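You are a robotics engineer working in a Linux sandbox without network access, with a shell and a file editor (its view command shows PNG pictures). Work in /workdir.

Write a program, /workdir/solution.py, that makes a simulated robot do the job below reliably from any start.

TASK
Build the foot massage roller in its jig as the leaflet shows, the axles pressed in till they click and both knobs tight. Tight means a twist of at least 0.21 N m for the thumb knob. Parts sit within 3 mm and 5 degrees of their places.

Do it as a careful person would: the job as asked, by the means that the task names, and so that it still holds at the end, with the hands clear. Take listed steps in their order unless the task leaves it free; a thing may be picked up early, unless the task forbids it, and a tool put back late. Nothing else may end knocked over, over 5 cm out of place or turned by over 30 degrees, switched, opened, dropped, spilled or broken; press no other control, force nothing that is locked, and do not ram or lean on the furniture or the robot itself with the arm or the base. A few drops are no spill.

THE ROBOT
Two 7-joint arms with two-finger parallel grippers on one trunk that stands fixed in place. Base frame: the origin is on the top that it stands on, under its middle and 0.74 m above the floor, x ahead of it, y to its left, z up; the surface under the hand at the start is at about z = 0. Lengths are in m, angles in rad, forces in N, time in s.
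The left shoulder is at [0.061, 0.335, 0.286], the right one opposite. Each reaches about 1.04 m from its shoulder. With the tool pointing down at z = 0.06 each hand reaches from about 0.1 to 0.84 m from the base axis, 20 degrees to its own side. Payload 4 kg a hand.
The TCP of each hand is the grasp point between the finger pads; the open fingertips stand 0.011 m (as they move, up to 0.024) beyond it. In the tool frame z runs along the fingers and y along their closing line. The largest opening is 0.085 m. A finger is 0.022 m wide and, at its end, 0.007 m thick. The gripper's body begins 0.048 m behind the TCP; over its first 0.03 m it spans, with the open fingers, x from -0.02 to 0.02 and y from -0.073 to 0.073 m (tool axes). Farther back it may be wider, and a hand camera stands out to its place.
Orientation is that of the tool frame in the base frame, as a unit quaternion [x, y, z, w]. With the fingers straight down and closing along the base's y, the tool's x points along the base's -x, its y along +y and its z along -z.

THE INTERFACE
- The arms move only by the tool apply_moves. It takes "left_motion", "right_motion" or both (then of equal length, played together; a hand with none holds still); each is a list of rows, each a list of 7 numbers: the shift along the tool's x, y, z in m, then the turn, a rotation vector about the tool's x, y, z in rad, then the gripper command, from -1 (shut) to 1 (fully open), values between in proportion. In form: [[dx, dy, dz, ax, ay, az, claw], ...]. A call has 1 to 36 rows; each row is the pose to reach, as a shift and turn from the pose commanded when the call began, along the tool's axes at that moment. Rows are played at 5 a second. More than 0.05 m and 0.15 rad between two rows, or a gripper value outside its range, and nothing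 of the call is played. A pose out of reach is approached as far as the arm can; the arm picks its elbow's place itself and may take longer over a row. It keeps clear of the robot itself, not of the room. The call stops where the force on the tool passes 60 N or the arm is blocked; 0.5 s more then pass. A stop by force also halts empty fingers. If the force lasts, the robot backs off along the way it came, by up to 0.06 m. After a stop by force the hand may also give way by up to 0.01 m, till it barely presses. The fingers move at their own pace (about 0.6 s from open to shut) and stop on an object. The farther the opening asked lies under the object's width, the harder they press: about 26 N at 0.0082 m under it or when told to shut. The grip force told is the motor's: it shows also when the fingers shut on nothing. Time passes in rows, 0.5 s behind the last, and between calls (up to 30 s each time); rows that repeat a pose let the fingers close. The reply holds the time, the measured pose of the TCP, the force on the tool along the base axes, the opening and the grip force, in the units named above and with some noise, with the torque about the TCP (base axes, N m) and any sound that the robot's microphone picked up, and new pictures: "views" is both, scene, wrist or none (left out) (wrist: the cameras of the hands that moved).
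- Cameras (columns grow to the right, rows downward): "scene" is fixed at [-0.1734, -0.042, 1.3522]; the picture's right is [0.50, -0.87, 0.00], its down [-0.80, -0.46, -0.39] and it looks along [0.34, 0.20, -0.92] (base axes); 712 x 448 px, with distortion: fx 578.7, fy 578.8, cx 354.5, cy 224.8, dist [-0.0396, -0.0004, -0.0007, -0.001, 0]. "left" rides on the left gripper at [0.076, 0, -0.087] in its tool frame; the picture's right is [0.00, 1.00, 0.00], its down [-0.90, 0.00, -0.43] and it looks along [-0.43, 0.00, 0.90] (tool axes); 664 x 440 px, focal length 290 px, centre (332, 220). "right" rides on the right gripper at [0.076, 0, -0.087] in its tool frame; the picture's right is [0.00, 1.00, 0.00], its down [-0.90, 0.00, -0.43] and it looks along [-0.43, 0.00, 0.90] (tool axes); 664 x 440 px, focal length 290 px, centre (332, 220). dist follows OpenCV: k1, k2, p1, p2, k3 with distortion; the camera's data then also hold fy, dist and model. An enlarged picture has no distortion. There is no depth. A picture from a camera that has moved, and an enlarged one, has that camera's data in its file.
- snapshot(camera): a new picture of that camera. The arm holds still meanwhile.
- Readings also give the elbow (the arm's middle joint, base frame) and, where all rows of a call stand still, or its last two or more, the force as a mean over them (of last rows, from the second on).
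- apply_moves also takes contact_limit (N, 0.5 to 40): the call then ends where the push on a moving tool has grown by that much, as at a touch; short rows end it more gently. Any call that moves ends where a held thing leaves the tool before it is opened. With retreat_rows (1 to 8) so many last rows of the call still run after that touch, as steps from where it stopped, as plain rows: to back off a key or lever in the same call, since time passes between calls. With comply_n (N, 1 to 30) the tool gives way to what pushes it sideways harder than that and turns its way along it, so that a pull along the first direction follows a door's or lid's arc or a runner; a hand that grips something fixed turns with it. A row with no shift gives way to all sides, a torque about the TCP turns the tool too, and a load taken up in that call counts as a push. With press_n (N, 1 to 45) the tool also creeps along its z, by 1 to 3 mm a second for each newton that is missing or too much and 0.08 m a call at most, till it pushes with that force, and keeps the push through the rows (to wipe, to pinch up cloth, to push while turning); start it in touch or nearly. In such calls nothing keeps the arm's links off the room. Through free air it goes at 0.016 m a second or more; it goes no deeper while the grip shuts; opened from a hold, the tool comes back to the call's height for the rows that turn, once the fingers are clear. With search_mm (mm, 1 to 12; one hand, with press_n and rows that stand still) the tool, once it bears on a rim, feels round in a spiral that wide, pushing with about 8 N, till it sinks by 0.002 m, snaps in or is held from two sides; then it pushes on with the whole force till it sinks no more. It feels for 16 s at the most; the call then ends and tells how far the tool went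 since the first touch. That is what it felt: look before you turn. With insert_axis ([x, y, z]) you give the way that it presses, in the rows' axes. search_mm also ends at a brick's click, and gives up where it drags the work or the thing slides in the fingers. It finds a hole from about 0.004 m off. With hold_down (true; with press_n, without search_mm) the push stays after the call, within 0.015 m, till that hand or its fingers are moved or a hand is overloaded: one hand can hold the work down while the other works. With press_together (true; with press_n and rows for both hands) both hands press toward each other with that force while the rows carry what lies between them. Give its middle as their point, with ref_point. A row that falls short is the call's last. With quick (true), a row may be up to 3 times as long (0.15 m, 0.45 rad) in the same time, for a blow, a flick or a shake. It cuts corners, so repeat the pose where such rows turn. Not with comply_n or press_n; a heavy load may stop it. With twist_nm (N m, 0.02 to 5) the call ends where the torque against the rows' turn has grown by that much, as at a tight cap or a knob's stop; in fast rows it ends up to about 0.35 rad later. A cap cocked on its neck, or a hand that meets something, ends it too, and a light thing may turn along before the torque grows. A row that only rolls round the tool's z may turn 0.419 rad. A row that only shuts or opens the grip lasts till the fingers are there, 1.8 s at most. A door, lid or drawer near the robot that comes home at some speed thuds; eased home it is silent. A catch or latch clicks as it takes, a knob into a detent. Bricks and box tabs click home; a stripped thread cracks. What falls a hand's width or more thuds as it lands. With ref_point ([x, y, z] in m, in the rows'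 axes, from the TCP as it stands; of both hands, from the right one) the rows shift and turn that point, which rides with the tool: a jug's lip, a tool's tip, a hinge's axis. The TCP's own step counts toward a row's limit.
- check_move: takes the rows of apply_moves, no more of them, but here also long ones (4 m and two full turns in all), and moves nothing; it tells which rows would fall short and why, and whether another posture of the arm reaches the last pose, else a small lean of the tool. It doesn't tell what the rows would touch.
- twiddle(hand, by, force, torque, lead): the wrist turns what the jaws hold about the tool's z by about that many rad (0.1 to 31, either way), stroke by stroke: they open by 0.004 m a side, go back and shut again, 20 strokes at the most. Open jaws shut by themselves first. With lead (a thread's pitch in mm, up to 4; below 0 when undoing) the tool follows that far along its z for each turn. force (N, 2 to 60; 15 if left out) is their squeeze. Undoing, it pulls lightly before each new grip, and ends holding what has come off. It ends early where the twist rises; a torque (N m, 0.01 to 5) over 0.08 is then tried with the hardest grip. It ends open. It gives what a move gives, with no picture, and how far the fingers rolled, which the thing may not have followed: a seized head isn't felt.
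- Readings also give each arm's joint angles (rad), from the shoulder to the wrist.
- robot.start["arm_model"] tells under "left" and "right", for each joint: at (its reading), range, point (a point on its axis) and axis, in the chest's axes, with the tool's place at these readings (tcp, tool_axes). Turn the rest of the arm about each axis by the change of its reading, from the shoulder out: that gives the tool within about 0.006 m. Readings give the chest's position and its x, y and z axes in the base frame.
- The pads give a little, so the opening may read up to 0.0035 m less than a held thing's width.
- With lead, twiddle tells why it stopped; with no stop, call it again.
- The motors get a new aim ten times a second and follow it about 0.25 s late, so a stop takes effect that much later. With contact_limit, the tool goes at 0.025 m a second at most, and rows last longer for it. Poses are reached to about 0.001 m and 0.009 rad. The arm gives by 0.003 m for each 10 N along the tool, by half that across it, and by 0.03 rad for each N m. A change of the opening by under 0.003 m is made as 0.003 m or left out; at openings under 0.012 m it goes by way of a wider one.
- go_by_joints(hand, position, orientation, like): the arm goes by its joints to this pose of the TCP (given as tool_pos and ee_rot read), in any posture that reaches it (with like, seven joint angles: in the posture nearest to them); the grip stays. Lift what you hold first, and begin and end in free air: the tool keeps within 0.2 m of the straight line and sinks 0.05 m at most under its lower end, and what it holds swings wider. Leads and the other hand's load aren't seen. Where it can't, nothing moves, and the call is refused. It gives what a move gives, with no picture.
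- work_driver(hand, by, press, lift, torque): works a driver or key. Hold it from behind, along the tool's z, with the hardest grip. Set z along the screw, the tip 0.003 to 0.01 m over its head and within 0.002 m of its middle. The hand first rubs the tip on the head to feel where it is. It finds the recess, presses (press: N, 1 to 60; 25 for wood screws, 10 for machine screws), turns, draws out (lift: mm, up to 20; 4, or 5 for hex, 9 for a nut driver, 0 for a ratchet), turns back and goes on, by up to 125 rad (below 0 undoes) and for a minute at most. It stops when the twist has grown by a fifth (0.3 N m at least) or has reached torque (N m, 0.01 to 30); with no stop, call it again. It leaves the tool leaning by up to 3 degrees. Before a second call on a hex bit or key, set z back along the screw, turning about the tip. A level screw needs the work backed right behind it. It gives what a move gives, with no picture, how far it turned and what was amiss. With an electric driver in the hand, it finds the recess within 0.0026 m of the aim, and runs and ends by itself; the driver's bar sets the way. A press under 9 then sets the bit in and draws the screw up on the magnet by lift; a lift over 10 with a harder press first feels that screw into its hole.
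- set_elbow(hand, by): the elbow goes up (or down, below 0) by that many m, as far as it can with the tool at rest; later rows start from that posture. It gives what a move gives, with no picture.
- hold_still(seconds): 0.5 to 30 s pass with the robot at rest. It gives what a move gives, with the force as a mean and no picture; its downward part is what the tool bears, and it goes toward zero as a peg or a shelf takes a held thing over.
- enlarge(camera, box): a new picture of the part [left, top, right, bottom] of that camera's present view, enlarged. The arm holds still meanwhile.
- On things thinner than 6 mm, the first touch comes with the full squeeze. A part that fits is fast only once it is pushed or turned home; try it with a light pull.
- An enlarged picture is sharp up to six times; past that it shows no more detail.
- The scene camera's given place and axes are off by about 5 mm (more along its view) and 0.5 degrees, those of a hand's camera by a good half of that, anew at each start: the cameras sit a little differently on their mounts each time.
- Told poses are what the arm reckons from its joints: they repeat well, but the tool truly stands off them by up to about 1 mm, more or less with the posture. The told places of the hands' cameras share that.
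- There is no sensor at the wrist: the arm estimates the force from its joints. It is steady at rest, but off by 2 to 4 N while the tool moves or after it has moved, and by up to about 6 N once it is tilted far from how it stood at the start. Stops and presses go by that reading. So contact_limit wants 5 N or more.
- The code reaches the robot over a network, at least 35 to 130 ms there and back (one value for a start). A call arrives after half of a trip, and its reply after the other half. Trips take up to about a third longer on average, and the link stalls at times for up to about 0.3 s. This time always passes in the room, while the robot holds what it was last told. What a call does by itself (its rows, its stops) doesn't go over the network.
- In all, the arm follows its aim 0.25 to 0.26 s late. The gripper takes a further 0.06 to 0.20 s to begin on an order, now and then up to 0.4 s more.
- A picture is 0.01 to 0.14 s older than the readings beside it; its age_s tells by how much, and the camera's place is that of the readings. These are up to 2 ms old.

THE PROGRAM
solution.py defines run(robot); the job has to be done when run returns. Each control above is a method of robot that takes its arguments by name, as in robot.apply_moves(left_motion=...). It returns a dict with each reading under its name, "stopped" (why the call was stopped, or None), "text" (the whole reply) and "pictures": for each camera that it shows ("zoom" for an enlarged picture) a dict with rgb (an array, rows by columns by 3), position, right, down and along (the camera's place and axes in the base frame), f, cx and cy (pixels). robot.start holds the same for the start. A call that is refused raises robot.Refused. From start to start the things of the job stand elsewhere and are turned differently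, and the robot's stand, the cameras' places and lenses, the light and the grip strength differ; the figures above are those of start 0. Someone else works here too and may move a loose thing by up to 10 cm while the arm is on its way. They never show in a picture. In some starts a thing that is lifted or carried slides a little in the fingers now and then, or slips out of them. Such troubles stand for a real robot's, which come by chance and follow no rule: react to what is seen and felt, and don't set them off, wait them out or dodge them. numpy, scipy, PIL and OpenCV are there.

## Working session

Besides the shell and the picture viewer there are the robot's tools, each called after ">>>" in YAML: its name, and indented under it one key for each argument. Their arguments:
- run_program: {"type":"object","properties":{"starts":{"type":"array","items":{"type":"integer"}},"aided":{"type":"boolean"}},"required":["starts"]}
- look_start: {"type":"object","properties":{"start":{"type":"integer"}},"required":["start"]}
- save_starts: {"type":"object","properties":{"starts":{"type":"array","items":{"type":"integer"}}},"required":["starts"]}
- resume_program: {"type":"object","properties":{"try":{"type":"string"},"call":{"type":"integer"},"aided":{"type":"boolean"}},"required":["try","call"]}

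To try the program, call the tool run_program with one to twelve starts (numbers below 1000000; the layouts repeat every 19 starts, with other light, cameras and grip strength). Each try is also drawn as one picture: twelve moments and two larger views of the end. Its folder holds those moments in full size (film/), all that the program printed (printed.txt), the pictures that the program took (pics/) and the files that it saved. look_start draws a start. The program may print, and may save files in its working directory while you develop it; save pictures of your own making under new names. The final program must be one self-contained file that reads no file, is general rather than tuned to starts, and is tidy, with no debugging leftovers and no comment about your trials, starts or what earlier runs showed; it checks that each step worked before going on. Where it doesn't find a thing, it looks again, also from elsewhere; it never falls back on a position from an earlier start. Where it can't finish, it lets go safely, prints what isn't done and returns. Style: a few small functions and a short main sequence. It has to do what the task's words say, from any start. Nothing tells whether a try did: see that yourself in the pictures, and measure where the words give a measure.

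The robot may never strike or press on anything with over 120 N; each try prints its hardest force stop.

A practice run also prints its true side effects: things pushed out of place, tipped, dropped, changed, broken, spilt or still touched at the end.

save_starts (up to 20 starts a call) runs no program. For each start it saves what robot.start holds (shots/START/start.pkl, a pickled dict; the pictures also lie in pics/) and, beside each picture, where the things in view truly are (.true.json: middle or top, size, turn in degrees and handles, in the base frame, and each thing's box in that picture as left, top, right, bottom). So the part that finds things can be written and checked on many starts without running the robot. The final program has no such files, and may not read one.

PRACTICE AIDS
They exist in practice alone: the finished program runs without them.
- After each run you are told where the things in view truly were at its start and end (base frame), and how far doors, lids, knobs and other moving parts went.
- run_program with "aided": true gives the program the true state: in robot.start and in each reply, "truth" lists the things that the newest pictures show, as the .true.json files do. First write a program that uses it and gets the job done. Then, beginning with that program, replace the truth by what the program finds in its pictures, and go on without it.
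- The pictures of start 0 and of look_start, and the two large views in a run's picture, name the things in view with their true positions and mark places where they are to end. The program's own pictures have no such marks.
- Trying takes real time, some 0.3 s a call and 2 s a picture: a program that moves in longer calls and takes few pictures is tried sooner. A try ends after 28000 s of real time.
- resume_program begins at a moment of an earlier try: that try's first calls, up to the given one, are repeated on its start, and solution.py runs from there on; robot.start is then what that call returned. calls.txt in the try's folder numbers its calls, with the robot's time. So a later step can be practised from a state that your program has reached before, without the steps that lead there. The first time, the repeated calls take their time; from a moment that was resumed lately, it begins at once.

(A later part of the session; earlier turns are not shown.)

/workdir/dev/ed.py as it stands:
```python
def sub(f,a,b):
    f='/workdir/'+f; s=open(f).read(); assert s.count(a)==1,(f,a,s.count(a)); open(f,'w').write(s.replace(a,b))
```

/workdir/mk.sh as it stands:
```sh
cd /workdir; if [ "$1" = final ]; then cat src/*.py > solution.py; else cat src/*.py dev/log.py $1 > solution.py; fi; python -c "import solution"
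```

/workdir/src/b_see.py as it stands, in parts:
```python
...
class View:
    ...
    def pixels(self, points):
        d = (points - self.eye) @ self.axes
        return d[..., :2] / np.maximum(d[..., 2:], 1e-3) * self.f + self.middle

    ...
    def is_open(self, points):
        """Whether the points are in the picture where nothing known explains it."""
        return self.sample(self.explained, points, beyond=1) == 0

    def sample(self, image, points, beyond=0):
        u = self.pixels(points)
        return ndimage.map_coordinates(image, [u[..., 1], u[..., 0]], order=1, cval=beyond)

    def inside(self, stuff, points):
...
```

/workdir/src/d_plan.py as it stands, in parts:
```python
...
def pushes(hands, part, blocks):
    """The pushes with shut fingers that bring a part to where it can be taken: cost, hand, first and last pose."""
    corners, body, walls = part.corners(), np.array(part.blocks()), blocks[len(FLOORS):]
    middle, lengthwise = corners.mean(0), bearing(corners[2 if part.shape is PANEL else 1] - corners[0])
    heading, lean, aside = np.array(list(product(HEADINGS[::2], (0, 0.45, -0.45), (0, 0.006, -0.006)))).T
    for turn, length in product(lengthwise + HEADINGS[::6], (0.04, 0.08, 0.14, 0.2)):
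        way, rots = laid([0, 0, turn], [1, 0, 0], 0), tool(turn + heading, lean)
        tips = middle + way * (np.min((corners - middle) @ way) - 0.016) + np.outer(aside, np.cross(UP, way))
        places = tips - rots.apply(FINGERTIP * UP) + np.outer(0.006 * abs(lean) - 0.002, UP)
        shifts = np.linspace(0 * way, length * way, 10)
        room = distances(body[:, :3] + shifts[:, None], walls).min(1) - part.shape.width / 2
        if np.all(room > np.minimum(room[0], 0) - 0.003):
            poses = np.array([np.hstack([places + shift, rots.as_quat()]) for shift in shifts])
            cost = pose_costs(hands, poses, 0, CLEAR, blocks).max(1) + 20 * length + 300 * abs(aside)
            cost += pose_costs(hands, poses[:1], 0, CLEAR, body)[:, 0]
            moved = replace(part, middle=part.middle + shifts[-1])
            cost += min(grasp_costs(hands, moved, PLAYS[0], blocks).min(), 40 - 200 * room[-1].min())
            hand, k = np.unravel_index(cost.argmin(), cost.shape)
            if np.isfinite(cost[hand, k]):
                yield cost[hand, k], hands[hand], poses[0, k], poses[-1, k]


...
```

```bash
cd /workdir && cat src/e_job.py; cat dev/x4.py dev/log.py dev/t21.py dev/t24.py
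```

```text
# ---------------------------------------------------------------- handling

def lift_off(rot):
    """The short way up along the pads by which the fingers come to a part and leave with it."""
    closing = rot.apply([0, 1, 0])
    return 0.055 * unit(UP - closing * closing[2])


def approach(hand, move):
    """Bring the open hand over the part, and make sure that the arm can do the whole carry from there."""
    (pos, rot), end, z = tool_pose(*move.source), tool_pose(*move.target), carry_height(move.part.shape)
    hand.rise()
    hand.width = 0.082 if move.part.shape is PANEL else move.part.shape.width + PLAYS[0]
    arrived = hand.go_empty(hand.above(pos, CLEAR), rot)
    hand.untwist()
    lift = [(p, rot) for p in (pos + lift_off(rot), pos, pos + lift_off(rot), hand.above(pos, z))]
    if not (arrived and hand.could_play(lift)):
        hand.barred.append((pos, rot))
        return False
    if not hand.could_play(lift + hand.route(hand.above(end[0], z), end[1])[::-3][::-1] + [end]):
        hand.barred.append(end)
        return False
    return True


def pick(hand, part, grasp, opening):
    """Take the part, if it is still there, and lift it."""
    pos, rot = tool_pose(part, grasp)
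    seen = hand.line(pos + lift_off(rot), rot) and find_again(hand.look(), part)
    if not seen:
        hand.barred.append((pos, rot))
        return False
    pos, rot = tool_pose(seen, grasp)
    if hand.width > opening:
        hand.grip(opening)
    hand.line(pos + 0.001 * UP, rot, 0.005, contact_limit=10)
    if norm(hand.pos - pos) < 0.005:
        hand.settle(pos, rot)
        hand.grip(0)
    else:
        hand.barred.append((pos, rot))
    if not hand.holds(part.shape):
        hand.grip(opening)
    return hand.line(pos + lift_off(rot), rot, 0.015) and hand.rise(carry_height(part.shape)) and hand.holds(part.shape)


def let_go(hand):
    hand.grip(min(hand.gap + 0.01, 0.085))
    hand.line(hand.pos + 0.03 * UP, hand.rot, 0.015)
    hand.rise()


def put_down(hand, place, grasp):
    (pos, rot), z = tool_pose(place, grasp), carry_height(place.shape)
    if hand.rise(z) and hand.travel(hand.above(pos, z), rot) and hand.line(pos + 0.025 * UP, rot):
        hand.line(pos - 0.006 * UP, rot, 0.002, contact_limit=6)
        let_go(hand)


def push(hand, first, last):
    """Come down beside a part with shut fingers and shove it along."""
    rot = Rot.from_quat(first[3:])
    hand.rise()
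    hand.width = 0
    if hand.go_empty(hand.above(first[:3], CLEAR), rot) and hand.line(first[:3] + 0.04 * UP, rot):
        hand.line(first[:3], rot, 0.005, contact_limit=8)
        hand.line(at_height(last, hand.pos[2]), rot, 0.005, contact_limit=10)
    hand.rise()


def hover(hand, goal, grasp, entry):
    """Carry the held part till its foot stands a little over the height at which it enters its place."""
    pos, rot = tool_pose(goal, grasp)
    drop = pos[2] - goal.middle[2] + goal.shape.foot
    start = at_height(pos, entry + drop + 2 * SLIDE)
    if hand.travel(at_height(pos, carry_height(goal.shape)), rot) and hand.line(start, rot):
        hand.settle(start, rot, drop)
    return norm(hand.pos - start) < 0.004


def lower_on(hand, goal, grasp, entry):
    """Lower the held part to its place, feeling for the hole if need be; returns by how much the hand stops short."""
    if not hover(hand, goal, grasp, entry):
        return np.inf
    z = tool_pose(goal, grasp)[0][2]
    hand.sink(z - 0.001)
    if not hand.holds(goal.shape):  # it slipped out right over its place, where it can be taken again
        hand.grip(goal.shape.width + 0.012)
        hand.sink(z)
        hand.grip(0)
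    for _ in range(2):
        if hand.holds(goal.shape) and hand.pos[2] > z + SLIDE:
            hand.press(10, 4, search_mm=4)
            hand.sink(z - 0.001)
    return hand.pos[2] - z if hand.holds(goal.shape) else np.inf


def press_on_top(hand, part, force):
    """Press a part home with the shut fingertips; returns by how much its top then stands too high."""
    rot = swing(hand.rot.apply(UP), -UP) * hand.rot
    touch = part.middle + (part.shape.top + FINGERTIP) * UP
    hand.grip(0)
    hand.line(touch + 0.022 * UP, rot)
    hand.settle(touch + 0.022 * UP, rot)
    hand.sink(touch[2] - 0.003)
    hand.press(force, 8)
    proud = hand.pos[2] - touch[2]
    hand.rise()
    return proud


def press_in(hand, goal, grasp):
    """Press an axle in till it clicks: in the grip, and failing that from above."""
    clicks = hand.clicks
    short = lower_on(hand, goal, grasp, BASE_TOP)
    if hand.clicks == clicks and short < 2 * SLIDE and hand.rot.apply(UP)[2] < -0.9:
        hand.press(25, 7)
    if hand.clicks == clicks and short > SLIDE:
        return False
    let_go(hand)
    if hand.clicks == clicks and abs(press_on_top(hand, goal, 35)) > 0.002 and hand.clicks == clicks:
        raise Stuck("it does not click in")
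    return True


def slide_on(hand, goal, grasp):
    """Bring a roller or sleeve down its post as far as the fingers reach. If it slips out there, see if it is on."""
    if lower_on(hand, goal, grasp, ROD_TOP if goal.shape is SLEEVE else AXLE_TOP) < 2 * SLIDE:
        let_go(hand)
        return True
    if hand.holds(goal.shape) or norm((hand.pos - tool_pose(goal, grasp)[0])[:2]) > 0.03:
        return False
    let_go(hand)
    return is_on(hand, goal.seated())


def is_on(hand, part):
    """Whether wood hides the post just under the height of the part's top."""
    top = part.ends()[1]
    views = (hand.look_closely(hand.look_from(top + [0.15, y, 0.22], top), top, 0.1) for y in (-0.03, 0.03))
    return np.median([view.sample(view.red, top - np.outer([0.01, 0.012, 0.014], UP)) for view in views]) > 0.1


def lay_on(hand, goal, grasp):
    """Bring the panel over the rods and axles, and feel that it lies on the sleeves."""
    if lower_on(hand, goal, grasp, ROD_TOP) > 2 * SLIDE:
        return False
    let_go(hand)
    if abs(press_on_top(hand, goal, 12)) > 0.003:
        raise Stuck("it does not sit on the sleeves")
    return True


def seat_knob(hand):
    """Feel the rod's end with the knob's rim, then dab round the middle till the knob sinks below that height."""
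    start, rot = hand.pos, hand.rot

    def dab(offset, z):
        hand.line(at_height(hand.pos, z), rot)
        hand.settle(at_height(start + offset, z), rot)
        hand.press(8, 8)
        return hand.pos[2]

    hand.line(start + rot.apply([0, 0.006, 0]), rot)
    hand.sink(start[2] - 3 * SLIDE)
    rim = dab(rot.apply([0, 0.006, 0]), hand.pos[2] + 0.003)
    offsets = sorted((0.0021 * np.array([a + b / 2, 0.87 * b, 0]) for a in range(-2, 3) for b in range(-2, 3)), key=norm)
    return any(dab(rot.apply(offset), rim + 0.003) < rim - 0.003 for offset in offsets[:19]) and hand.holds(KNOB)


def screw_on(hand, goal, grasp):
    """Turn a knob down its rod till it goes no farther; one that jams high on the thread is taken off again."""
    if not (hover(hand, goal, grasp, ROD_TOP) and seat_knob(hand)):
        return False
    rolled = 0
    for _ in range(8):
        reply = hand.read(hand.robot.twiddle(hand=hand.side, by=31, lead=PITCH, torque=TIGHT))
        rolled += reply["fingers rolled"]
        if reply["fingers rolled"] < 0.5:
            break
    if rolled > 25 and "twist" in (reply["stopped"] or ""):
        let_go(hand)
        return True
    hand.read(hand.robot.twiddle(hand=hand.side, by=-31, lead=-PITCH, torque=1.5 * TIGHT))
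    if hand.gap > KNOB.width + 0.003:
        raise Stuck("it jams on its rod")
    return False


# ---------------------------------------------------------------- the job

class Bench:
    """The two hands and what they know of the parts."""

    def __init__(self, robot):
        self.hands = [Hand(robot, side, self.known) for side in ("right", "left")]
        self.loose, self.fitted = [], [BASE]

    def known(self):
        return self.loose + self.fitted

    def use(self, hand):
        for other in self.hands:
            if other is not hand and not other.parked:
                other.park()
        return hand

    def blocks(self, leave_out):
        right, left = (hand.shoulder[:2] for hand in self.hands)
        robot = [(*right, 0, 0, 0.055, 0.35), (*left, 0, 0, 0.055, 0.35), (*((right + left) / 2 - [0.04, 0]), 0, 0, 0.06, 1)]
        parts = [block for part in self.known() if part is not leave_out for block in part.blocks()]
        return np.array(FLOORS + HOLDERS + RODS + PEGS + LEAFLET + robot + parts)

    def find_jig(self, hand):
        self.use(hand)
        for x, y in ((0.3, 0.14), (0.36, 0), (0.36, 0.28), (0.45, 0.14), (0.3, -0.14)):
            view = hand.look_from(np.array([x, y + 0.04 * hand.sign, 0.44]), np.array([x + 0.03, y, 0]))
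            jigs = [pose for pose, rod_holes in hole_rows(view, BASE_TOP) if rod_holes < 2 and abs(pose[2]) < 1.5]
            panels = [pose for pose, rod_holes in hole_rows(view, PANEL_REST) if rod_holes == 2]
            panel = hand.calibrate(jigs[0], panels[0]) if jigs and panels else None
            if panel is not None:
                middle = laid([0, 0, -hand.jig[2]], at_height(panel - hand.jig, 0), PANEL_REST - PANEL.top)
                self.loose = [Part(PANEL, middle, Rot.from_euler("z", panel[2] - hand.jig[2]), pale=True)]
                return
        raise Stuck("the jig was not found")

    def survey(self, x, y, wanted=None):
        """Look at the table round (x, y) from four sides, and add the parts that are new there."""
        centre = np.array([min(x, 0.12), y, 0])
        hand = self.use(min(self.hands, key=lambda h: norm(h.shoulder - centre) + 0.1 * h.parked))
        eyes = centre + np.array([[-0.04, -0.22, 0.44], [-0.12, 0, 0.48], [0.14, 0.04, 0.44], [-0.06, 0.24, 0.42]]) * [1, hand.sign, 1]
        views = [hand.look_from(eye, centre) for eye in eyes]
        if wanted is PANEL:
            self.loose += filter(None, [find_panel(views)])
            return
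        leads = [(spot + 0.02 * UP, guesses_at(spot), []) for spot in wood_spots(views, centre) if self.is_new(spot)]
        if wanted in (AXLE, SLEEVE):
            leads += [(np.mean(guesses[0].ends(), axis=0), guesses, []) for guesses in fallen_guesses(views, centre, wanted)]
        for eye in eyes[::-1] if leads else []:
            wide = hand.look_from(eye, centre)
            for spot, _, close in leads:
                if wide.shows(spot):
                    close.append(hand.look_closely(wide, spot, 0.17))
        fits = [identify(close, guesses) for _, guesses, close in leads if len(close) > 1]
        for miss, part in sorted(fits, key=lambda fit: fit[0]):
            if miss < 1.35 and self.is_new(np.mean(part.ends(), axis=0)):
                self.loose.append(part)

    def is_new(self, spot):
        """Whether the spot is on the mat and clear of the known parts."""
        known = np.array([block for part in self.known() for block in part.blocks()])
        return spot[0] < 0.31 and spot[1] > -0.46 and np.all(distances(spot, known) > 0.003)

    def find(self, shape, pale):
        """The loose parts of this kind; if none is known, look for them, first where the kit has them."""
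        side = 1 if shape in ROLLERS else -1
        regions = iter([(0.05, 0.28), (0.1, 0), (-0.1, 0.15), (0.12, 0.36), (-0.1, 0.4), (0.05, -0.28), (-0.1, -0.1)])
        while not (parts := [part for part in self.loose if part.shape is shape and part.pale == pale]):
            x, y = next(regions, (None, None))
            if x is None:
                raise Stuck("it was not found")
            self.survey(x, side * y, shape)
        return parts

    def next_move(self, goal):
        """The next carry toward goal; if the parts for it are hemmed in, one that takes a neighbour away, or None."""
        parts = self.find(goal.shape, goal.pale)
        neighbours = [part for part in self.loose if part not in parts and norm(part.middle - parts[0].middle) < 0.06]
        tasks = [(parts, goal)] + [([part], None) for part in neighbours]
        return next(filter(None, (plan(self.hands, *task, self.blocks, play) for task in tasks for play in PLAYS)), None)

    def push_free(self, part):
        options = list(pushes(self.hands, part, self.blocks(part)))
        self.loose.remove(part)
        if options:
            _, hand, first, last = min(options, key=lambda option: option[0])
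            push(self.use(hand), first, last)
            hand.barred.append((first[:3], hand.rot))
        self.survey(*(hand.pos if options else part.middle)[:2], part.shape)

    def carry(self, move, goal, fasten):
        """Do one carry. True if the part is then fitted; otherwise it is looked for where it left the hand."""
        hand, aside = move.hand, move.refuge if move.target[0] is goal else move.target
        self.loose.remove(move.part)
        if pick(hand, *move.source, move.opening) and move.target[0] is goal and fasten(hand, *move.target):
            return True
        for place in (aside, move.source):
            if hand.holds(move.part.shape):
                put_down(hand, *place)
        if hand.holds(move.part.shape):
            raise Stuck("it cannot be put back")
        let_go(hand)
        self.survey(*hand.pos[:2], move.part.shape)
        return False

    def fit(self, goal, fasten):
        """Bring a part like goal to its place, regrasping it as often as needed, and fasten it there."""
        for hand in self.hands:
            hand.barred = []
        for _ in range(15):
            move = self.next_move(goal)
            if not move:
                self.push_free(self.find(goal.shape, goal.pale)[0])
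            elif approach(self.use(move.hand), move) and self.carry(move, goal, fasten):
                self.fitted.append(goal.seated())
                return
        raise Stuck("it does not go in")

    def let_go_safely(self):
        for hand in self.hands:
            if hand.width == 0 and hand.gap > 0.005:
                hand.sink(FINGERTIP)
                let_go(hand)


def leaflet():
    """The steps in their order, each a part at the place where the fingers leave it, and how it gets there."""
    steps = [(Part(AXLE, at_height(hole, AXLE_TOP - AXLE.top)), press_in) for hole in AXLE_HOLES]
    stacks = [COLLAR_TOP] * 3
    layers = [((STUDDED, True), (RIBBED, False), (STUDDED, True)), ((STUDDED, False), (RIBBED, True), (STUDDED, False)),
              ((STUDDED, True), (RIBBED, True), (STUDDED, True)), (None, (RIBBED, False), None)]
    for k, (shape, pale) in [(k, roller) for layer in layers for k, roller in enumerate(layer) if roller]:
        seat = stacks[k] + shape.foot
        stacks[k] = seat + shape.top
        fall = max(AXLE_TOP - 0.058 - seat, 0)
        steps.append((Part(shape, at_height(AXLE_HOLES[k], seat + fall), pale=pale, fall=fall), slide_on))
    seat = BASE_TOP + SLEEVE.foot
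    steps += [(Part(SLEEVE, at_height(hole, seat)), slide_on) for hole in ROD_HOLES]
    steps += [(Part(PANEL, (seat + SLEEVE.top + PANEL.foot) * UP, pale=True), lay_on)]
    return steps + [(Part(KNOB, at_height(hole, ROD_TOP - 0.003 + KNOB.foot)), screw_on) for hole in ROD_HOLES]


def run(robot):
    bench, steps = Bench(robot), leaflet()
    try:
        for hand in bench.hands:
            bench.find_jig(hand)
        bench.survey(0.05, 0.28)
        bench.survey(0.05, -0.28)
        while steps:
            bench.fit(*steps[0])
            steps.pop(0)
    except (Stuck, robot.Refused) as trouble:
        print(f"Stopped at the {steps[0][0].shape.name}: {trouble}. Not fitted:", ", ".join(s[0].shape.name for s in steps))
        bench.let_go_safely()
    with suppress(Stuck):
        bench.use(None)

# ======== experiment: let some parts fall on their way
_run4=_run; _hover=hover
def _run(robot):
    global hover
    rng=np.random.default_rng(int(robot.start['pictures']['scene']['rgb'].sum()%100000))
    drops={int(rng.integers(0,3)),*rng.choice(range(3,13),2).tolist(),int(rng.integers(13,15)),int(rng.integers(15,18))}
    if rng.random()<0.4: drops.discard(min(drops))
    print('DROPS',sorted(drops))
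    def hover(h,goal,grasp,entry):
        n=len(_B[0].fitted)-1
        if n not in drops: return _hover(h,goal,grasp,entry)
        drops.discard(n)
        pos,rot=tool_pose(goal,grasp); R=h.route(at_height(pos,carry_height(goal.shape)),rot)
        k=int(rng.integers(-2,len(R)-1))
        R=R[:k+2] if k>=0 else [(h.pos,h.rot)]*2
        rows=h.rows(R+R[-1:]*2)
        for r in rows[h.side+'_motion'][max(k,0):]: r[6]=(goal.shape.width+0.008)/0.0425-1
        h.width=goal.shape.width+0.008; h.read(robot.apply_moves(**rows)); h.grip(0)
        print('   DROPPED',goal.shape.name,(h.pos*1000).round(),h.gap)
        return False
    _run4(robot)


# ======== development logging
import pickle, traceback
np.set_printoptions(suppress=True, linewidth=250)
_REC=[]; _B=[None]
def _t(): return max(h.reply['time'] for h in _B[0].hands)
def _p(p): return 'None' if p is None else f"{'pale ' if p.pale else ''}{p.shape.name} {(p.middle*1000).round(1)} ax {p.axis.round(2)}"
def _pack(v):
    p=dict(v.picture); p['rgb']=cv2.imencode('.png',p['rgb'])[1]; return p
def _wrap(owner,name,after=None,before=None):
    f=getattr(owner,name) if owner else globals()[name]
    def g(*a,**k):
        if before: before(*a,**k)
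        r=f(*a,**k)
        try:
            if after: after(r,*a,**k)
        except Exception: print('LOGERR',traceback.format_exc()[-300:])
        return r
    if owner: setattr(owner,name,g)
    else: globals()[name]=g
def _x(r): return [l for l in r['text'].split('\n') if not l.startswith(('left','right','chest','time'))]
def _play(r,h,poses,**o):
    e=_x(h.reply); err=norm(h.pos-poses[-1][0]); rerr=(h.rot.inv()*poses[-1][1]).magnitude()
    if o.get('press_n') or e or err>0.008 or rerr>0.05: print('   play',h.reply['time'],h.side[0],(h.pos*1000).round(1),f'err {err*1000:.1f} {rerr:.2f}',{k:v for k,v in o.items() if k!='insert_axis'},'F',h.reply[h.side+'_wrist_force'],'gap',h.gap,e, h.reply[h.side+'_joint angles'] if not o else '')
_wrap(Hand,'play',_play)
_CUR=[None]
def _move(m,b,goal):
    if not m: return print(f'{_t():.0f} MOVE NONE FAILED',goal.shape.name)
    _CUR[0]=m.part.shape
    print(f'{_t():.0f} MOVE',m.hand.side,_p(m.source[0]),'lean',round(np.degrees(LEANS[m.source[1][0]%25])),*(['shift',m.source[1][0]//25]*int(m.source[1][0]>24)),*(['NARROW']*(m.opening<m.part.shape.width+0.01)),'head',m.source[1][1]*15,'->','GOAL' if m.target[0] is goal else 'rest',(m.target[0].middle*1000).round(),m.target[0].axis.round(1),'head',m.target[1][1]*15)
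_wrap(Bench,'next_move',_move)
_wrap(Bench,'__init__',lambda r,b,robot:_B.__setitem__(0,b))
_wrap(None,'approach',lambda r,h,m: r or print('   APPROACH FAILED',(h.pos*1000).round(),h.reply[h.side+'_joint angles'],(h.barred[-1][0]*1000).round()))
_wrap(None,'pick',lambda r,*a: r or print('   PICK FAILED gap',a[0].gap))
_wrap(None,'lower_on',lambda r,h,*a: print('   lowered' if r<0.018 else '   LOWER FAILED',round(r*1000,1),(h.pos*1000).round(1),h.gap,np.round(h.reply[h.side+'_joint angles'],1)))
_wrap(None,'press_on_top',lambda r,h,*a: print('   proud',round(r*1000,1)))
_wrap(None,'seat_knob',lambda r,h,*a: print('   seated' if r else '   SEAT FAILED',(h.pos*1000).round(1)))
def _again(r,v,p):
    s=None if p.shape is PANEL else fit_outline([v],p,np.eye(6)[:2])
    print('   again',r and ((r.middle-p.middle)*1000).round(1),s and round(misfit([v],s,False),2))
    h=[h for h in _B[0].hands if norm(h.pos-v.eye)<0.13][0]
    if not r: _REC.append(dict(kind='again',cal=(h.mount,h.jig,h.gain),wide=_pack(v),shape=p.shape.name,middle=p.middle,axis=p.axis,ok=bool(r),time=_t()))
_wrap(None,'find_again',_again)
def _ident(r,V,G):
    print('   seen' if r[0]<1.35 else '   no',G[0].middle[:2].round(3),len(V),_p(r[1]),round(r[0],2))
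_wrap(None,'identify',_ident)
_wrap(None,'fit_mount',lambda r,*a: print('cal',(r[0]*1000).round(1),round(r[1],2)))
_wrap(Bench,'survey',before=lambda b,x,y,*a: print(f'{_t():.0f} SURVEY {x:.2f} {y:.2f}'))
_wrap(None,'push',lambda r,h,a,b: print('   PUSH',h.side,(a[:3]*1000).round(),(b[:3]*1000).round(),(h.pos*1000).round()))
_VIEWS=[]
_wrap(Hand,'look',lambda r,h:_VIEWS.append(('wide',r,h,None)))
_wrap(Hand,'look_closely',lambda r,h,w,p,s:_VIEWS.append(('zoom',r,h,p)))
def _surveyed(r,b,x,y,wanted=None):
    h=_VIEWS[0][2]
    if wanted: _REC.append(dict(kind='survey',time=_t(),shape=wanted.name,cal=(h.mount,h.jig,h.gain),wide=[_pack(v[1]) for v in _VIEWS[:4]],zoom=[(v[3],_pack(v[1])) for v in _VIEWS if v[0]=='zoom'],centre=np.array([min(x,0.12),y,0]),truth=_TRUTH[-8:],
        loose=[(p.shape.name,p.middle,p.frame.as_quat(),p.pale) for p in _VIEWS[0][1].known]))
    mid=lambda p:sum(p.ends())/2; done=[]
    for t in [t for T in _TRUTH for t in T if wanted and wanted.name in t['name']]:
        c=Rot.from_euler('z',-h.jig[2]).apply(np.array(t['centre'])-at_height(h.jig,0))
        if all(norm(c-q)>0.008 for q in done+[mid(p) for p in _VIEWS[0][1].known]):
            done.append(c); e=min((mid(p)-c for p in b.known()),key=norm); print('   truly',t['name'],(c*1000).round(),t['tilt'],'err',(e*1000).round(1))
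    _VIEWS.clear()
_TRUTH=[]
_wrap(Bench,'survey',_surveyed,lambda *a:(_VIEWS.clear(),_TRUTH.clear()))
_run=run
def _spy(robot,name,show):
    f=getattr(robot,name)
    def g(**k):
        try: r=f(**k)
        except robot.Refused as e: print('   REFUSED',name,e); raise
        show(r,k); return r
    setattr(robot,name,g)
def run(robot):
    _spy(robot,'twiddle',lambda r,k: print('   twiddle',r['time'],k,r[k['hand']+'_tool_pos'],r[k['hand']+'_moment'],_x(r)))
    _spy(robot,'go_by_joints',lambda r,k: print('   JOINTS',r['time'],np.round(k['like'],2),r[k['hand']+'_joint angles'],_x(r)))
    _spy(robot,'check_move',lambda r,k: 'fall short' in r['text'] and print('   CHECK',r['text'][:400].replace('\n',' ')))
    _spy(robot,'snapshot',lambda r,k: _TRUTH.append(r.get('truth') or []))
    try: _run(robot)
    except Exception: print('CRASH',traceback.format_exc())
    print(f'{_t():.0f} END')
    try:
        h=_B[0].hands[1]; ims=[]
        for eye in ([0.24,0.05,0.36],):
            w=h.look_from(np.array(eye),np.array([0,0,0.09])); ims.append(h.look_closely(w,np.array([0,0,0.1]),0.2).rgb[:,:,::-1])
            T=robot.snapshot(camera='left').get('truth') or []
        cv2.imwrite('final.png',np.hstack(ims)); h.park()
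        for t in sorted(T,key=lambda t:t['name']): print('TRUE',t['name'],((np.array(t['centre'])-at_height(h.jig,0))*1000).round(),t['tilt'])
    except Exception: print(traceback.format_exc())
    pickle.dump(_REC,open('rec.pkl','wb'))
    print(' '*3000)
from cases import *
from multiprocessing import Pool
def f(d):
    out=[]; extra=[]; res=[]; ims=[]
    for n,r in drops(d):
        sh=SH[r['shape']]; known=[S.BASE]+loose(r)+extra; t0=time.time()
        W=[view(p,r,known) for p in r['wide']]; Z=[view(p,r,known) for p in r['zoom']]
        c=r['it']['c'] if r['it'] else None; part=None; mid=lambda p:sum(p.ends())/2; m=0
        if c is None:
            extra+=[S.Part(S.KNOB,s+[0,0,0.006]) for s in S.wood_spots(W,r['centre'])]; continue
        if sh is S.PANEL: part=S.find_panel(W); G=[]; info=''
        else:
            G=[(s,S.guesses_at(s)) for s in S.wood_spots(W,r['centre'])]; ns=len(G)
            if sh in (S.AXLE,S.SLEEVE): G=[(mid(g[0]),g) for g in S.fallen_guesses(W,r['centre'],sh)]+G
            info=f'spots {ns} rods {len(G)-ns}'
            F=[(*S.identify(Z,g),k) for k,(s,g) in enumerate(G) if np.linalg.norm((s-c)[:2])<0.04 and len(Z)>1]
            if F: m,part,k=min(F,key=lambda f:f[0]); info+=f' k{k} mis {m:.2f}'
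        tilt=part and np.degrees(np.arccos(part.axis[2])); tt=r['it']['tilt']; tt=min(tt,180-tt) if sh in S.REVERSIBLE else tt
        ok=part and m<1.35 and part.shape is sh and np.linalg.norm(mid(part)-c)<0.0035 and abs(tilt-tt)<(3 if sh.top>0.03 else 7)
        if part and m<1.35: extra.append(part)
        if ok: res.append((n,part.shape.name,part.middle,part.frame.as_quat(),part.pale)); out.append(f'ok {n} {sh.name[:2]} {m:.2f}'); continue
        out.append(f"{n} {sh.name[:7]} {(c*1000).round()} t{tt} {info} "+(f"-> {part.shape.name[:7]*(part.shape is not sh)} {(1000*(mid(part)-c)).round(1)} t{tilt:.0f}" if part else 'MISSED'))
        for v in (Z[0],Z[2%len(Z)],W[1]):
            im=v.rgb.copy(); im[v.explained>0]//=3; mk=(v.steel if sh is S.AXLE else v.glossy if sh is S.SLEEVE else v.wood)>0.3; im[mk]=im[mk]//2+np.uint8([127,0,127])
            im,tf=crop(v,c,0.08 if sh.top>0.03 else 0.04,170,im)
            if part and sh is not S.PANEL:
                for _,_,rim in S.outlines([v],part,part.middle,part.axis): cv2.polylines(im,[tf(v.pixels(rim)).round().astype(np.int32)],True,(0,255,0))
            cv2.putText(im,n,(2,12),0,0.45,(0,0,255),1); ims.append(im)
    return out,res,ims
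if __name__=='__main__':
    R=[];I=[];O=[]
    for o,res,ims in Pool(2).imap(f,['runs/'+d.split('/')[-1] for d in sorted(glob.glob('/workdir/runs/'+(sys.argv[1] if len(sys.argv)>1 else '017_*')))]): O+=o; R+=res; I+=ims
    print('; '.join(o[3:] for o in O if o[:2]=='ok')); print('\n'.join(o for o in O if o[:2]!='ok').replace('  ',' ').replace('  ',' '))
    pickle.dump(R,open('found.pkl','wb')); sheet(I,9)
from dry import *
R=pickle.load(open('found.pkl','rb'))
R+=[(f'{n}.x',p.shape.name,p.middle,p.frame.as_quat(),p.pale) for n,p in [(60,S.Part(S.PANEL,np.array([0.091,-0.01,0.029]),S.Rot.from_euler('y',-0.28),True)),(60,S.Part(S.PANEL,np.array([0.075,0,0.022]),pale=True)),(61,S.Part(S.PANEL,np.array([0.21,0.1,0.022]),pale=True)),(62,S.Part(S.PANEL,np.array([-0.11,0,0.008]),pale=True)),
 (71,S.lying(S.SLEEVE,np.array([0.098,0.1,0.014]),1.3)),(72,S.lying(S.SLEEVE,np.array([0.099,0.02,0.014]),1.57)),(73,S.lying(S.SLEEVE,np.array([0.05,0.0,0.014]),1.57)),(74,S.lying(S.SLEEVE,np.array([-0.05,0.0,0.014]),1.57)),
 (75,S.lying(S.AXLE,np.array([0.048,-0.05,0.014]),1.6)),(76,S.lying(S.AXLE,np.array([0.104,0.05,0.014]),-1.57)),(77,S.lying(S.STUDDED,np.array([0.058,0.0,0.014]),0)),(78,S.lying(S.STUDDED,np.array([0.058,0.0,0.014]),1.57)),(79,S.lying(S.STUDDED,np.array([0.101,0.0,0.014]),1.57)),(80,S.lying(S.RIBBED,np.array([-0.058,0.0,0.014]),1.57)),(81,S.lying(S.KNOB,np.array([0.055,0.0,0.014]),1.57)),(82,S.Part(S.KNOB,np.array([0.055,0.0,0.025])))]]
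def state(s,part):
    B,J=bench(s); steps=S.leaflet()
    ks=[k for k,(g,_) in enumerate(steps) if g.shape is part.shape and g.pale==part.pale]; k=ks[len(ks)//2]
    B.fitted+=[g.seated() for g,_ in steps[:k]]
    gone={g.shape for g,_ in steps[:k+1]}
    B.loose=[p for p in B.loose if p.shape not in gone]+[part]
    return B,steps[k][0]
def f(r):
    n,name,m,q,pale=r; part=S.Part(SH[name],m,S.Rot.from_quat(q),bool(pale)); out=[]
    for s in (int(n[:2])%19,):
        B,goal=state(s,part); mv=S.plan(B.hands,[part],goal,B.blocks,0.016) or S.plan(B.hands,[part],goal,B.blocks,0.006)
        P=mv or min(S.pushes(B.hands,part,B.blocks(part)),key=lambda p:p[0],default=None)
        out.append(f'-- {P and (round(P[0]),P[1].side,(P[2][:3]*1000).round().tolist(),(P[3][:3]*1000).round().tolist())}' if not mv else ('ok' if mv.target[0] is goal else 'rest')+f' {mv.opening:.3f} {mv.source[1][0]//25} {np.degrees(S.LEANS[mv.source[1][0]%25]):.0f}')
    return n,name[:7],(sum(part.ends())*500).round().tolist(),(part.frame.apply([0,1,0]) if name=='panel' else part.axis).round(2).tolist(),*out
if __name__=='__main__':
    O=list(Pool(2).imap(f,R))
    for o in sorted(O,key=lambda o:(o[1],o[-1])): print(*o)
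```

```bash
cd /workdir/dev && python - <<'E'
from ed import sub
sub('src/b_see.py','''        return self.sample(self.explained, points, beyond=1) == 0

    def sample(self, image, points, beyond=0):
        u = self.pixels(points)
        return ndimage.map_coordinates(image, [u[..., 1], u[..., 0]], order=1, cval=beyond)
''','''        return self.sample(self.explained, points, "constant") == 0

    def sample(self, image, points, beyond="nearest"):
        u = self.pixels(points)
        return ndimage.map_coordinates(image, [u[..., 1], u[..., 0]], order=1, mode=beyond, cval=1)
''')
E
cd .. && sh mk.sh && cd dev && cat cases.py dry.py && time python t21.py
```

```text
import sys,glob,pickle,types,time,cv2,numpy as np
np.set_printoptions(suppress=True,linewidth=200)
S=types.ModuleType('S'); sys.modules['S']=S
exec(compile(''.join(open(f).read() for f in sorted(glob.glob('/workdir/src/*.py'))),'all','exec'),S.__dict__)
def unpack(p,cal):
    p=dict(p); p['rgb']=cv2.imdecode(p['rgb'],1); return S.View(p,np.resize(np.r_[cal[0],0,0],8),*cal[1:])
def crop(v,p,half=0.03,n=160,img=None):
    u=v.pixels(np.array(p)); h=half*v.f/((p-v.eye)@v.axes[:,2]); s=n/2/h
    return cv2.warpAffine(v.rgb if img is None else img,np.array([[s,0,n/2-s*u[0]],[0,s,n/2-s*u[1]]]),(n,n),flags=cv2.INTER_CUBIC)[:,:,::-1].copy(), lambda q:(q-u)*s+n/2
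def sheet(ims,c=12,name='/workdir/dev/m.png'):
    ims=ims+[ims[0]*0]*(-len(ims)%c); cv2.imwrite(name,np.vstack([np.hstack(ims[i:i+c]) for i in range(0,len(ims),c)]))
def sides(pat='runs/010_*'):
    for d in sorted(glob.glob('/workdir/'+pat)):
        rec,T=pickle.load(open(d+'/views.pkl','rb'))
        for r in rec:
            j=r['cal'][1]; TT=[]
            for t in T:
                t=dict(t); t['c']=S.Rot.from_euler('z',-j[2]).apply(np.array(t['centre'])-[j[0],j[1],0])
                if any(k in t['name'] for k in ('ed roller','knob','sleeve','axle')) and (t['c'][1]>0)==(r['side']=='left') and all(np.linalg.norm(t['c']-u['c'])>0.01 for u in TT): TT.append(t)
            yield int(d.split('start')[-1]),r,TT
SH={s.name:s for s in (S.STUDDED,S.RIBBED,S.KNOB,S.SLEEVE,S.AXLE,S.PANEL)}
def drops(pat='runs/017_*'):
    for d in sorted(glob.glob('/workdir/'+pat)):
        for k,r in enumerate([r for r in pickle.load(open(d+'/rec.pkl','rb')) if r['kind']=='drop']):
            yield f"{d.split('start')[-1]}.{k}",r
def view(p,r,known):
    p=dict(p); p['rgb']=cv2.imdecode(p['rgb'],1); return S.View(p,*r['cal'],known)
def loose(r): return [S.Part(SH[n],m,S.Rot.from_quat(q),p or n=='panel') for n,m,q,p in r['loose']]
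def surveys(run,start):
    return {round(r['time']):r for r in pickle.load(open(f'/workdir/runs/{run}_start{start}/rec.pkl','rb')) if r['kind']=='survey'}
def near(R,t): return R[min(R,key=lambda k:abs(k-t))]
def zooms(r,c,d=0.05):
    p0=min((p for p,_ in r['zoom']),key=lambda p:np.linalg.norm((p-c)[:2]),default=None)
    return [view(q,r,loose(r)) for p,q in r['zoom'] if np.all(p==p0) and np.linalg.norm((p-c)[:2])<d]
from cases import *
from lay import layout
from multiprocessing import Pool
import os
def bench(s):
    T=layout(s)
    for d in glob.glob(f'/workdir/runs/*010_start{s+19}'): T+=pickle.load(open(d+'/views.pkl','rb'))[1]
    if s==0: T+=layout(19)
    J=np.array([t for t in T if t['name']=='side panel'][0]['centre'])*[1,1,0]-[0.145,0,0]
    B=S.Bench(types.SimpleNamespace(start=pickle.load(open('/workdir/shots/0/start.pkl','rb'))))
    for h in B.hands: h.jig=J; h.read(h.reply)
    for t in T:
        sh=[q for q in (S.STUDDED,S.RIBBED,S.KNOB,S.SLEEVE,S.AXLE,S.PANEL) if q.name in t['name']]
        if not sh: continue
        c=np.array(t['centre'])-J-[0,0,0.0547*(sh[0] is S.AXLE)]; a=np.radians(t['tilt'])
        if t['tilt']==0 and sh[0] not in (S.AXLE,S.PANEL): c[2]=sh[0].foot+0.014*(c[2]-sh[0].foot>0.007)
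        if all(np.linalg.norm(p.middle-c)>0.01 for p in B.loose): B.loose.append(S.Part(sh[0],c,S.along(np.array([-np.sin(a),0,np.cos(a)])) if a else S.Rot.identity(),'pale' in t['name'] or sh[0] is S.PANEL))
    return B,J
def f(s):
    B,J=bench(s); out=[]; t0=time.time()
    for goal,_ in S.leaflet():
        for k in range(5):
            if not [p for p in B.loose if p.shape is goal.shape and p.pale==goal.pale]: out.append('?'); break
            try: m=B.next_move(goal)
            except S.Stuck as e: out.append(f'STUCK({goal.shape.name} {[p.middle.round(3).tolist() for p in B.find(goal.shape,goal.pale)]})'); break
            for h in B.hands: h.parked=h is not m.hand
            B.loose.remove(m.part); lean=round(np.degrees(S.LEANS[m.source[1][0]])) if goal.shape is not S.PANEL else 0
            n=m.part.shape.name[:2]; out.append((n.upper() if m.hand.side=='left' else n)+(str(lean) if lean else '')+('' if m.target[0] is goal else '>'))
            if m.target[0] is goal: break
            B.loose.append(S.replace(m.target[0],pale=m.part.pale,frame=S.along(m.target[0].axis)))
        B.fitted.append(goal.seated())
    return f'{s} '+' '.join(out)+f' {time.time()-t0:.0f}s'
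if __name__=='__main__':
    for l in Pool(2).imap(f,[int(a) for a in sys.argv[1:]] or range(19)): print(l)
80.0 ax 0.51; 80.1 sl 0.63; 80.2 ax 0.68; 80.4 sl 0.71; 80.5 ax 0.55; 80.6 pa 0.00; 80.7 st 0.61; 80.8 ri 0.55; 81.0 ax 0.58; 81.1 sl 0.54; 81.3 kn 1.23; 81.4 sl 0.34; 81.6 pa 0.00; 81.7 st 0.94; 84.1 sl 0.60; 84.4 sl 0.66; 84.5 ax 0.70; 84.6 pa 0.00; 84.7 st 0.63; 84.8 ri 0.48; 85.0 ax 0.59; 85.1 sl 0.57; 85.2 ax 0.80; 85.6 pa 0.00; 85.7 st 0.68; 85.8 ri 0.51; 88.0 ax 0.52; 88.1 sl 0.50; 88.4 sl 0.42; 88.5 ax 0.61; 88.6 pa 0.00; 88.7 st 0.75; 88.8 ri 0.53; 89.0 ax 0.72; 89.1 sl 0.70; 89.2 ax 0.51; 89.4 sl 0.47; 89.5 ax 0.51; 89.6 pa 0.00; 89.7 st 0.62; 89.8 ri 0.61; 91.0 ax 0.61; 91.1 sl 0.52; 91.2 ax 0.57; 91.3 kn 0.33; 91.4 sl 0.74; 91.6 pa 0.00; 91.7 st 0.68; 92.0 ax 0.55; 92.1 sl 0.58; 92.2 ax 0.62; 92.3 kn 0.58; 92.4 sl 0.66; 92.5 ax 0.60; 92.6 pa 0.00; 92.7 st 0.41; 93.1 sl 0.60; 93.2 ax 0.73; 93.5 ax 0.62; 93.6 pa 0.00; 93.7 st 1.15; 93.8 ri 0.39; 94.0 ax 0.59; 94.1 sl 0.62; 94.2 ax 0.69; 94.3 sl 0.58; 94.5 pa 0.00; 94.6 st 0.42; 94.7 ri 0.27
81.2 axle [ 62. -83. 36.] t75 spots 1 rods 0 MISSED
81.5 axle [ -2. -69. 35.] t90 spots 1 rods 1 k0 mis 0.79 -> [0.8 0.9 3.6] t89
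81.8 ribbed [106. 66. 45.] t19 spots 1 rods 0 k0 mis 0.87 -> studded [-0.1 1.9 -3.8] t9
84.0 axle [100. 7. 21.] t91 spots 1 rods 2 k0 mis 1.32 -> [4.7 1.9 2.7] t93
84.2 axle [ 86. -13. 30.] t100 spots 1 rods 2 k0 mis 1.40 -> [ 0.3 6.6 -7.3] t87
85.4 sleeve [ 84. -131. 23.] t90 spots 4 rods 3 MISSED
85.5 axle [70. -3. 21.] t91 spots 2 rods 1 k0 mis 1.21 -> [ 2.5 0.2 10.3] t99
88.2 axle [-67. 23. 23.] t106 spots 0 rods 2 k1 mis 1.55 -> [12. -0.8 4.4] t107
91.5 axle [ 71. -97. 29.] t99 spots 1 rods 3 k0 mis 1.79 -> [-26.2 -11.9 14.7] t167
91.8 ribbed [50. 21. 43.] t13 spots 0 rods 0 MISSED
92.8 ribbed [35. 58. 42.] t16 spots 0 rods 0 MISSED
93.0 axle [111. -23. 43.] t67 spots 0 rods 2 k0 mis 0.89 -> [ 1.5 -2.6 -7.3] t75
93.4 sleeve [ 63. -103. 33.] t80 spots 2 rods 3 k0 mis 1.15 -> [-7.8 -7.3 16. ] t57
94.4 axle [ 50. -49. 29.] t82 spots 0 rods 2 k0 mis 1.30 -> [25. 11.8 -8.3] t91
real	2m56.444s
user	5m5.283s
sys	0m1.117s
```

View /workdir/dev/m.png

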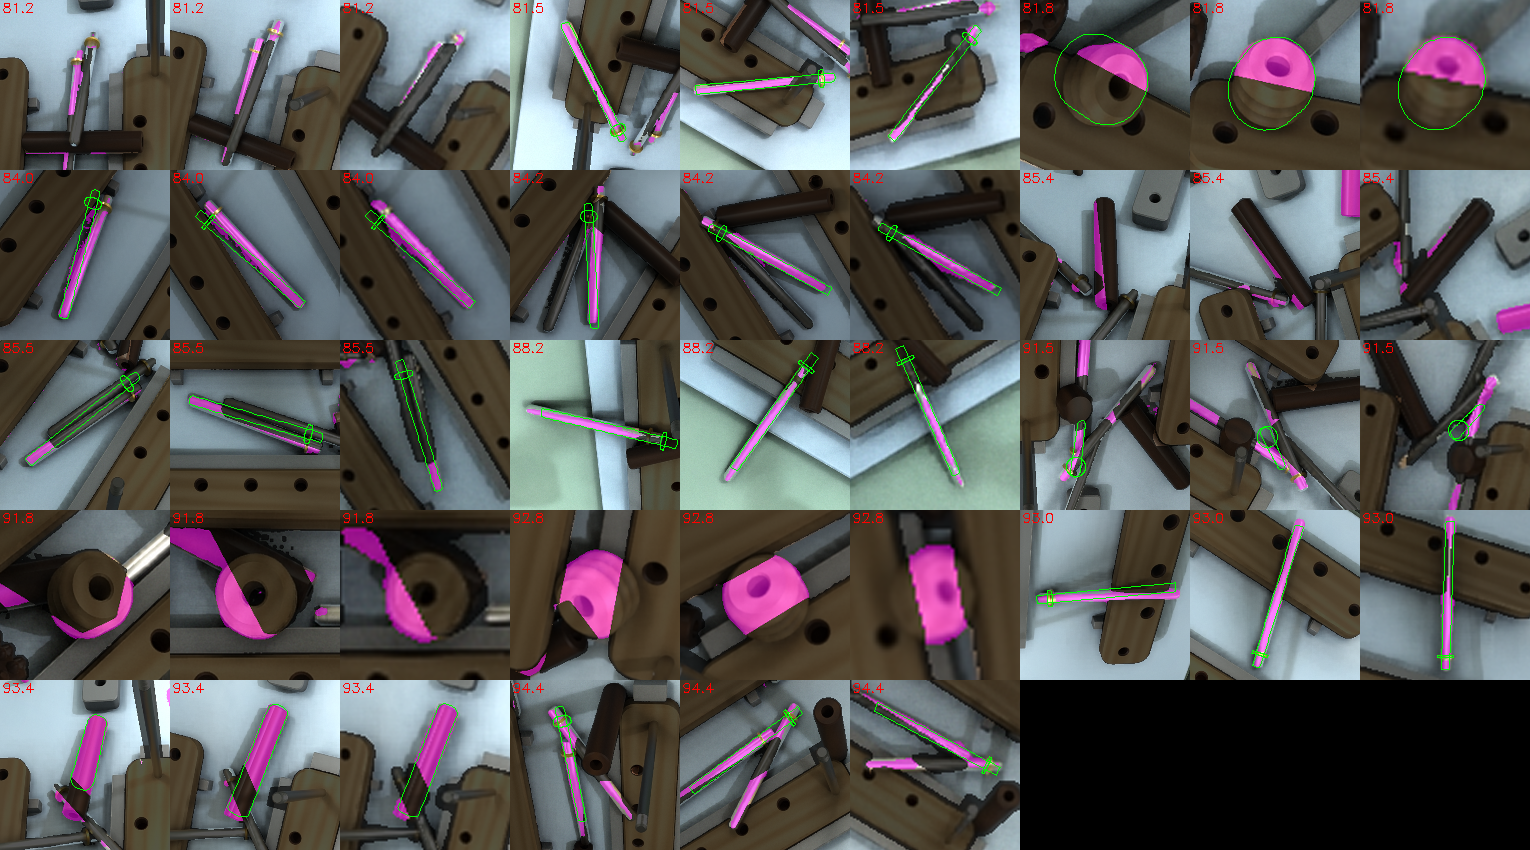

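```bash
cd /workdir/dev && python - <<'E'
from ed import sub
sub('src/d_plan.py','(0.04, 0.08, 0.14, 0.2)):','(0.016, 0.04, 0.08, 0.14, 0.2)):')
sub('src/d_plan.py','''.min(1) - part.shape.width / 2
        if np.all(room > np.minimum(room[0], 0) - 0.003):''','''.min(1) - part.shape.width / 2
        if np.all(room > np.minimum(room[0], 0) - 0.011):''')
E
python t24.py | grep -v " ok " | cut -c1-200
```

```text
80.0 axle [54.0, -32.0, 21.0] [0.02, 1.0, -0.02] -- (11, 'left', [66.0, 50.0, 43.0], [65.0, -30.0, 43.0])
75.x axle [46.0, 3.0, 21.0] [-0.03, 1.0, -0.02] -- (20, 'right', [65.0, -78.0, 43.0], [63.0, 2.0, 43.0])
76.x axle [104.0, -3.0, 21.0] [0.0, -1.0, -0.02] -- (21, 'right', [98.0, 79.0, 43.0], [98.0, -61.0, 43.0])
94.0 axle [59.0, -6.0, 21.0] [0.0, 1.0, -0.02] rest 0.016 1 106
88.0 axle [83.0, 16.0, 21.0] [-0.53, 0.85, -0.02] rest 0.026 0 106
89.2 axle [75.0, -34.0, 21.0] [-0.25, 0.97, -0.02] rest 0.026 0 106
80.2 axle [113.0, -309.0, 31.0] [0.82, -0.56, -0.15] rest 0.026 1 -106
80.5 axle [-8.0, -145.0, 21.0] [-0.96, 0.28, -0.02] rest 0.026 1 -106
93.2 axle [47.0, -46.0, 30.0] [-0.65, 0.74, 0.16] rest 0.026 1 106
84.5 axle [23.0, -130.0, 39.0] [-0.84, 0.54, -0.02] rest 0.026 1 90
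91.0 axle [93.0, -71.0, 21.0] [-0.14, 0.99, -0.02] rest 0.026 2 -74
92.0 axle [108.0, 93.0, 21.0] [0.24, 0.97, -0.02] rest 0.026 2 -74
93.5 axle [-184.0, -207.0, 7.0] [0.39, 0.92, -0.02] rest 0.026 2 -74
85.0 axle [141.0, -127.0, 21.0] [0.88, -0.48, -0.02] rest 0.026 2 106
81.x knob [55.0, 0.0, 28.0] [0.0, 1.0, 0.0] -- (14, 'left', [64.0, 32.0, 51.0], [64.0, -108.0, 51.0])
92.3 knob [-183.0, -91.0, 11.0] [0.0, 0.0, -1.0] rest 0.046 0 -135
81.3 knob [93.0, -210.0, 25.0] [0.0, 0.0, -1.0] rest 0.046 0 122
82.x knob [55.0, 0.0, 25.0] [0.0, 0.0, 1.0] rest 0.046 0 16
91.3 knob [39.0, -73.0, 39.0] [0.27, 0.05, 0.96] rest 0.046 0 24
61.x panel [210.0, 100.0, 22.0] [0.0, 1.0, 0.0] -- (11, 'left', [205.0, -38.0, 44.0], [205.0, 162.0, 44.0])
60.x panel [91.0, -10.0, 29.0] [0.0, 1.0, 0.0] -- (11, 'right', [91.0, 119.0, 51.0], [91.0, -21.0, 51.0])
94.5 panel [53.0, 8.0, 37.0] [-0.07, 0.99, -0.07] -- (48, 'right', [64.0, -131.0, 59.0], [62.0, -116.0, 59.0])
84.6 panel [33.0, 3.0, 51.0] [0.0, 0.99, -0.14] -- (50, 'left', [37.0, -136.0, 73.0], [37.0, -120.0, 73.0])
92.6 panel [77.0, 1.0, 37.0] [0.06, 1.0, 0.01] -- (8, 'right', [80.0, -129.0, 59.0], [88.0, 11.0, 59.0])
60.x panel [75.0, 0.0, 22.0] [0.0, 1.0, 0.0] -- (8, 'right', [81.0, -129.0, 44.0], [81.0, 11.0, 44.0])
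94.7 ribbed  [143.0, 39.0, 27.0] [0.0, 0.0, 1.0] -- None
80.8 ribbed  [97.0, 80.0, 31.0] [-0.85, 0.53, 0.0] rest 0.042 0 -74
89.8 ribbed  [83.0, 94.0, 31.0] [-0.91, -0.41, 0.0] rest 0.052 0 -58
80.x ribbed  [-58.0, 0.0, 31.0] [0.0, 1.0, 0.0] rest 0.052 0 -58
84.8 ribbed  [96.0, 103.0, 31.0] [-0.98, -0.19, 0.0] rest 0.052 0 -90
88.8 ribbed  [92.0, 59.0, 31.0] [0.92, 0.4, 0.0] rest 0.052 0 -90
73.x sleeve [50.0, 0.0, 24.0] [0.0, 1.0, 0.0] -- (16, 'right', [66.0, -71.0, 46.0], [66.0, 9.0, 46.0])
74.x sleeve [-50.0, 0.0, 24.0] [0.0, 1.0, 0.0] -- (47, 'left', [-61.0, -80.0, 46.0], [-61.0, -64.0, 46.0])
72.x sleeve [99.0, 20.0, 24.0] [0.0, 1.0, 0.0] -- (7, 'right', [99.0, -51.0, 46.0], [99.0, 29.0, 46.0])
71.x sleeve [98.0, 100.0, 24.0] [0.27, 0.96, 0.0] rest 0.036 0 -58
84.4 sleeve [69.0, -121.0, 24.0] [-0.43, -0.9, 0.0] rest 0.036 0 -74
81.1 sleeve [64.0, -34.0, 37.0] [-0.99, 0.05, 0.1] rest 0.036 0 -90
84.1 sleeve [55.0, -47.0, 35.0] [-0.94, 0.29, 0.19] rest 0.036 0 -90
80.1 sleeve [146.0, -188.0, 24.0] [-0.87, 0.49, 0.0] rest 0.036 0 106
85.1 sleeve [74.0, -133.0, 24.0] [0.37, -0.93, 0.0] rest 0.036 0 106
92.4 sleeve [71.0, -146.0, 24.0] [-0.6, 0.8, 0.0] rest 0.036 0 106
89.1 sleeve [82.0, 15.0, 24.0] [0.53, -0.85, 0.0] rest 0.036 0 122
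79.x studded [101.0, 0.0, 31.0] [0.0, 1.0, 0.0] -- (11, 'left', [101.0, 34.0, 53.0], [101.0, -106.0, 53.0])
78.x studded [58.0, 0.0, 31.0] [0.0, 1.0, 0.0] -- (9, 'left', [67.0, 39.0, 53.0], [67.0, -101.0, 53.0])
93.7 studded [24.0, 164.0, 31.0] [0.02, 1.0, 0.0] rest 0.052 0 -58
```

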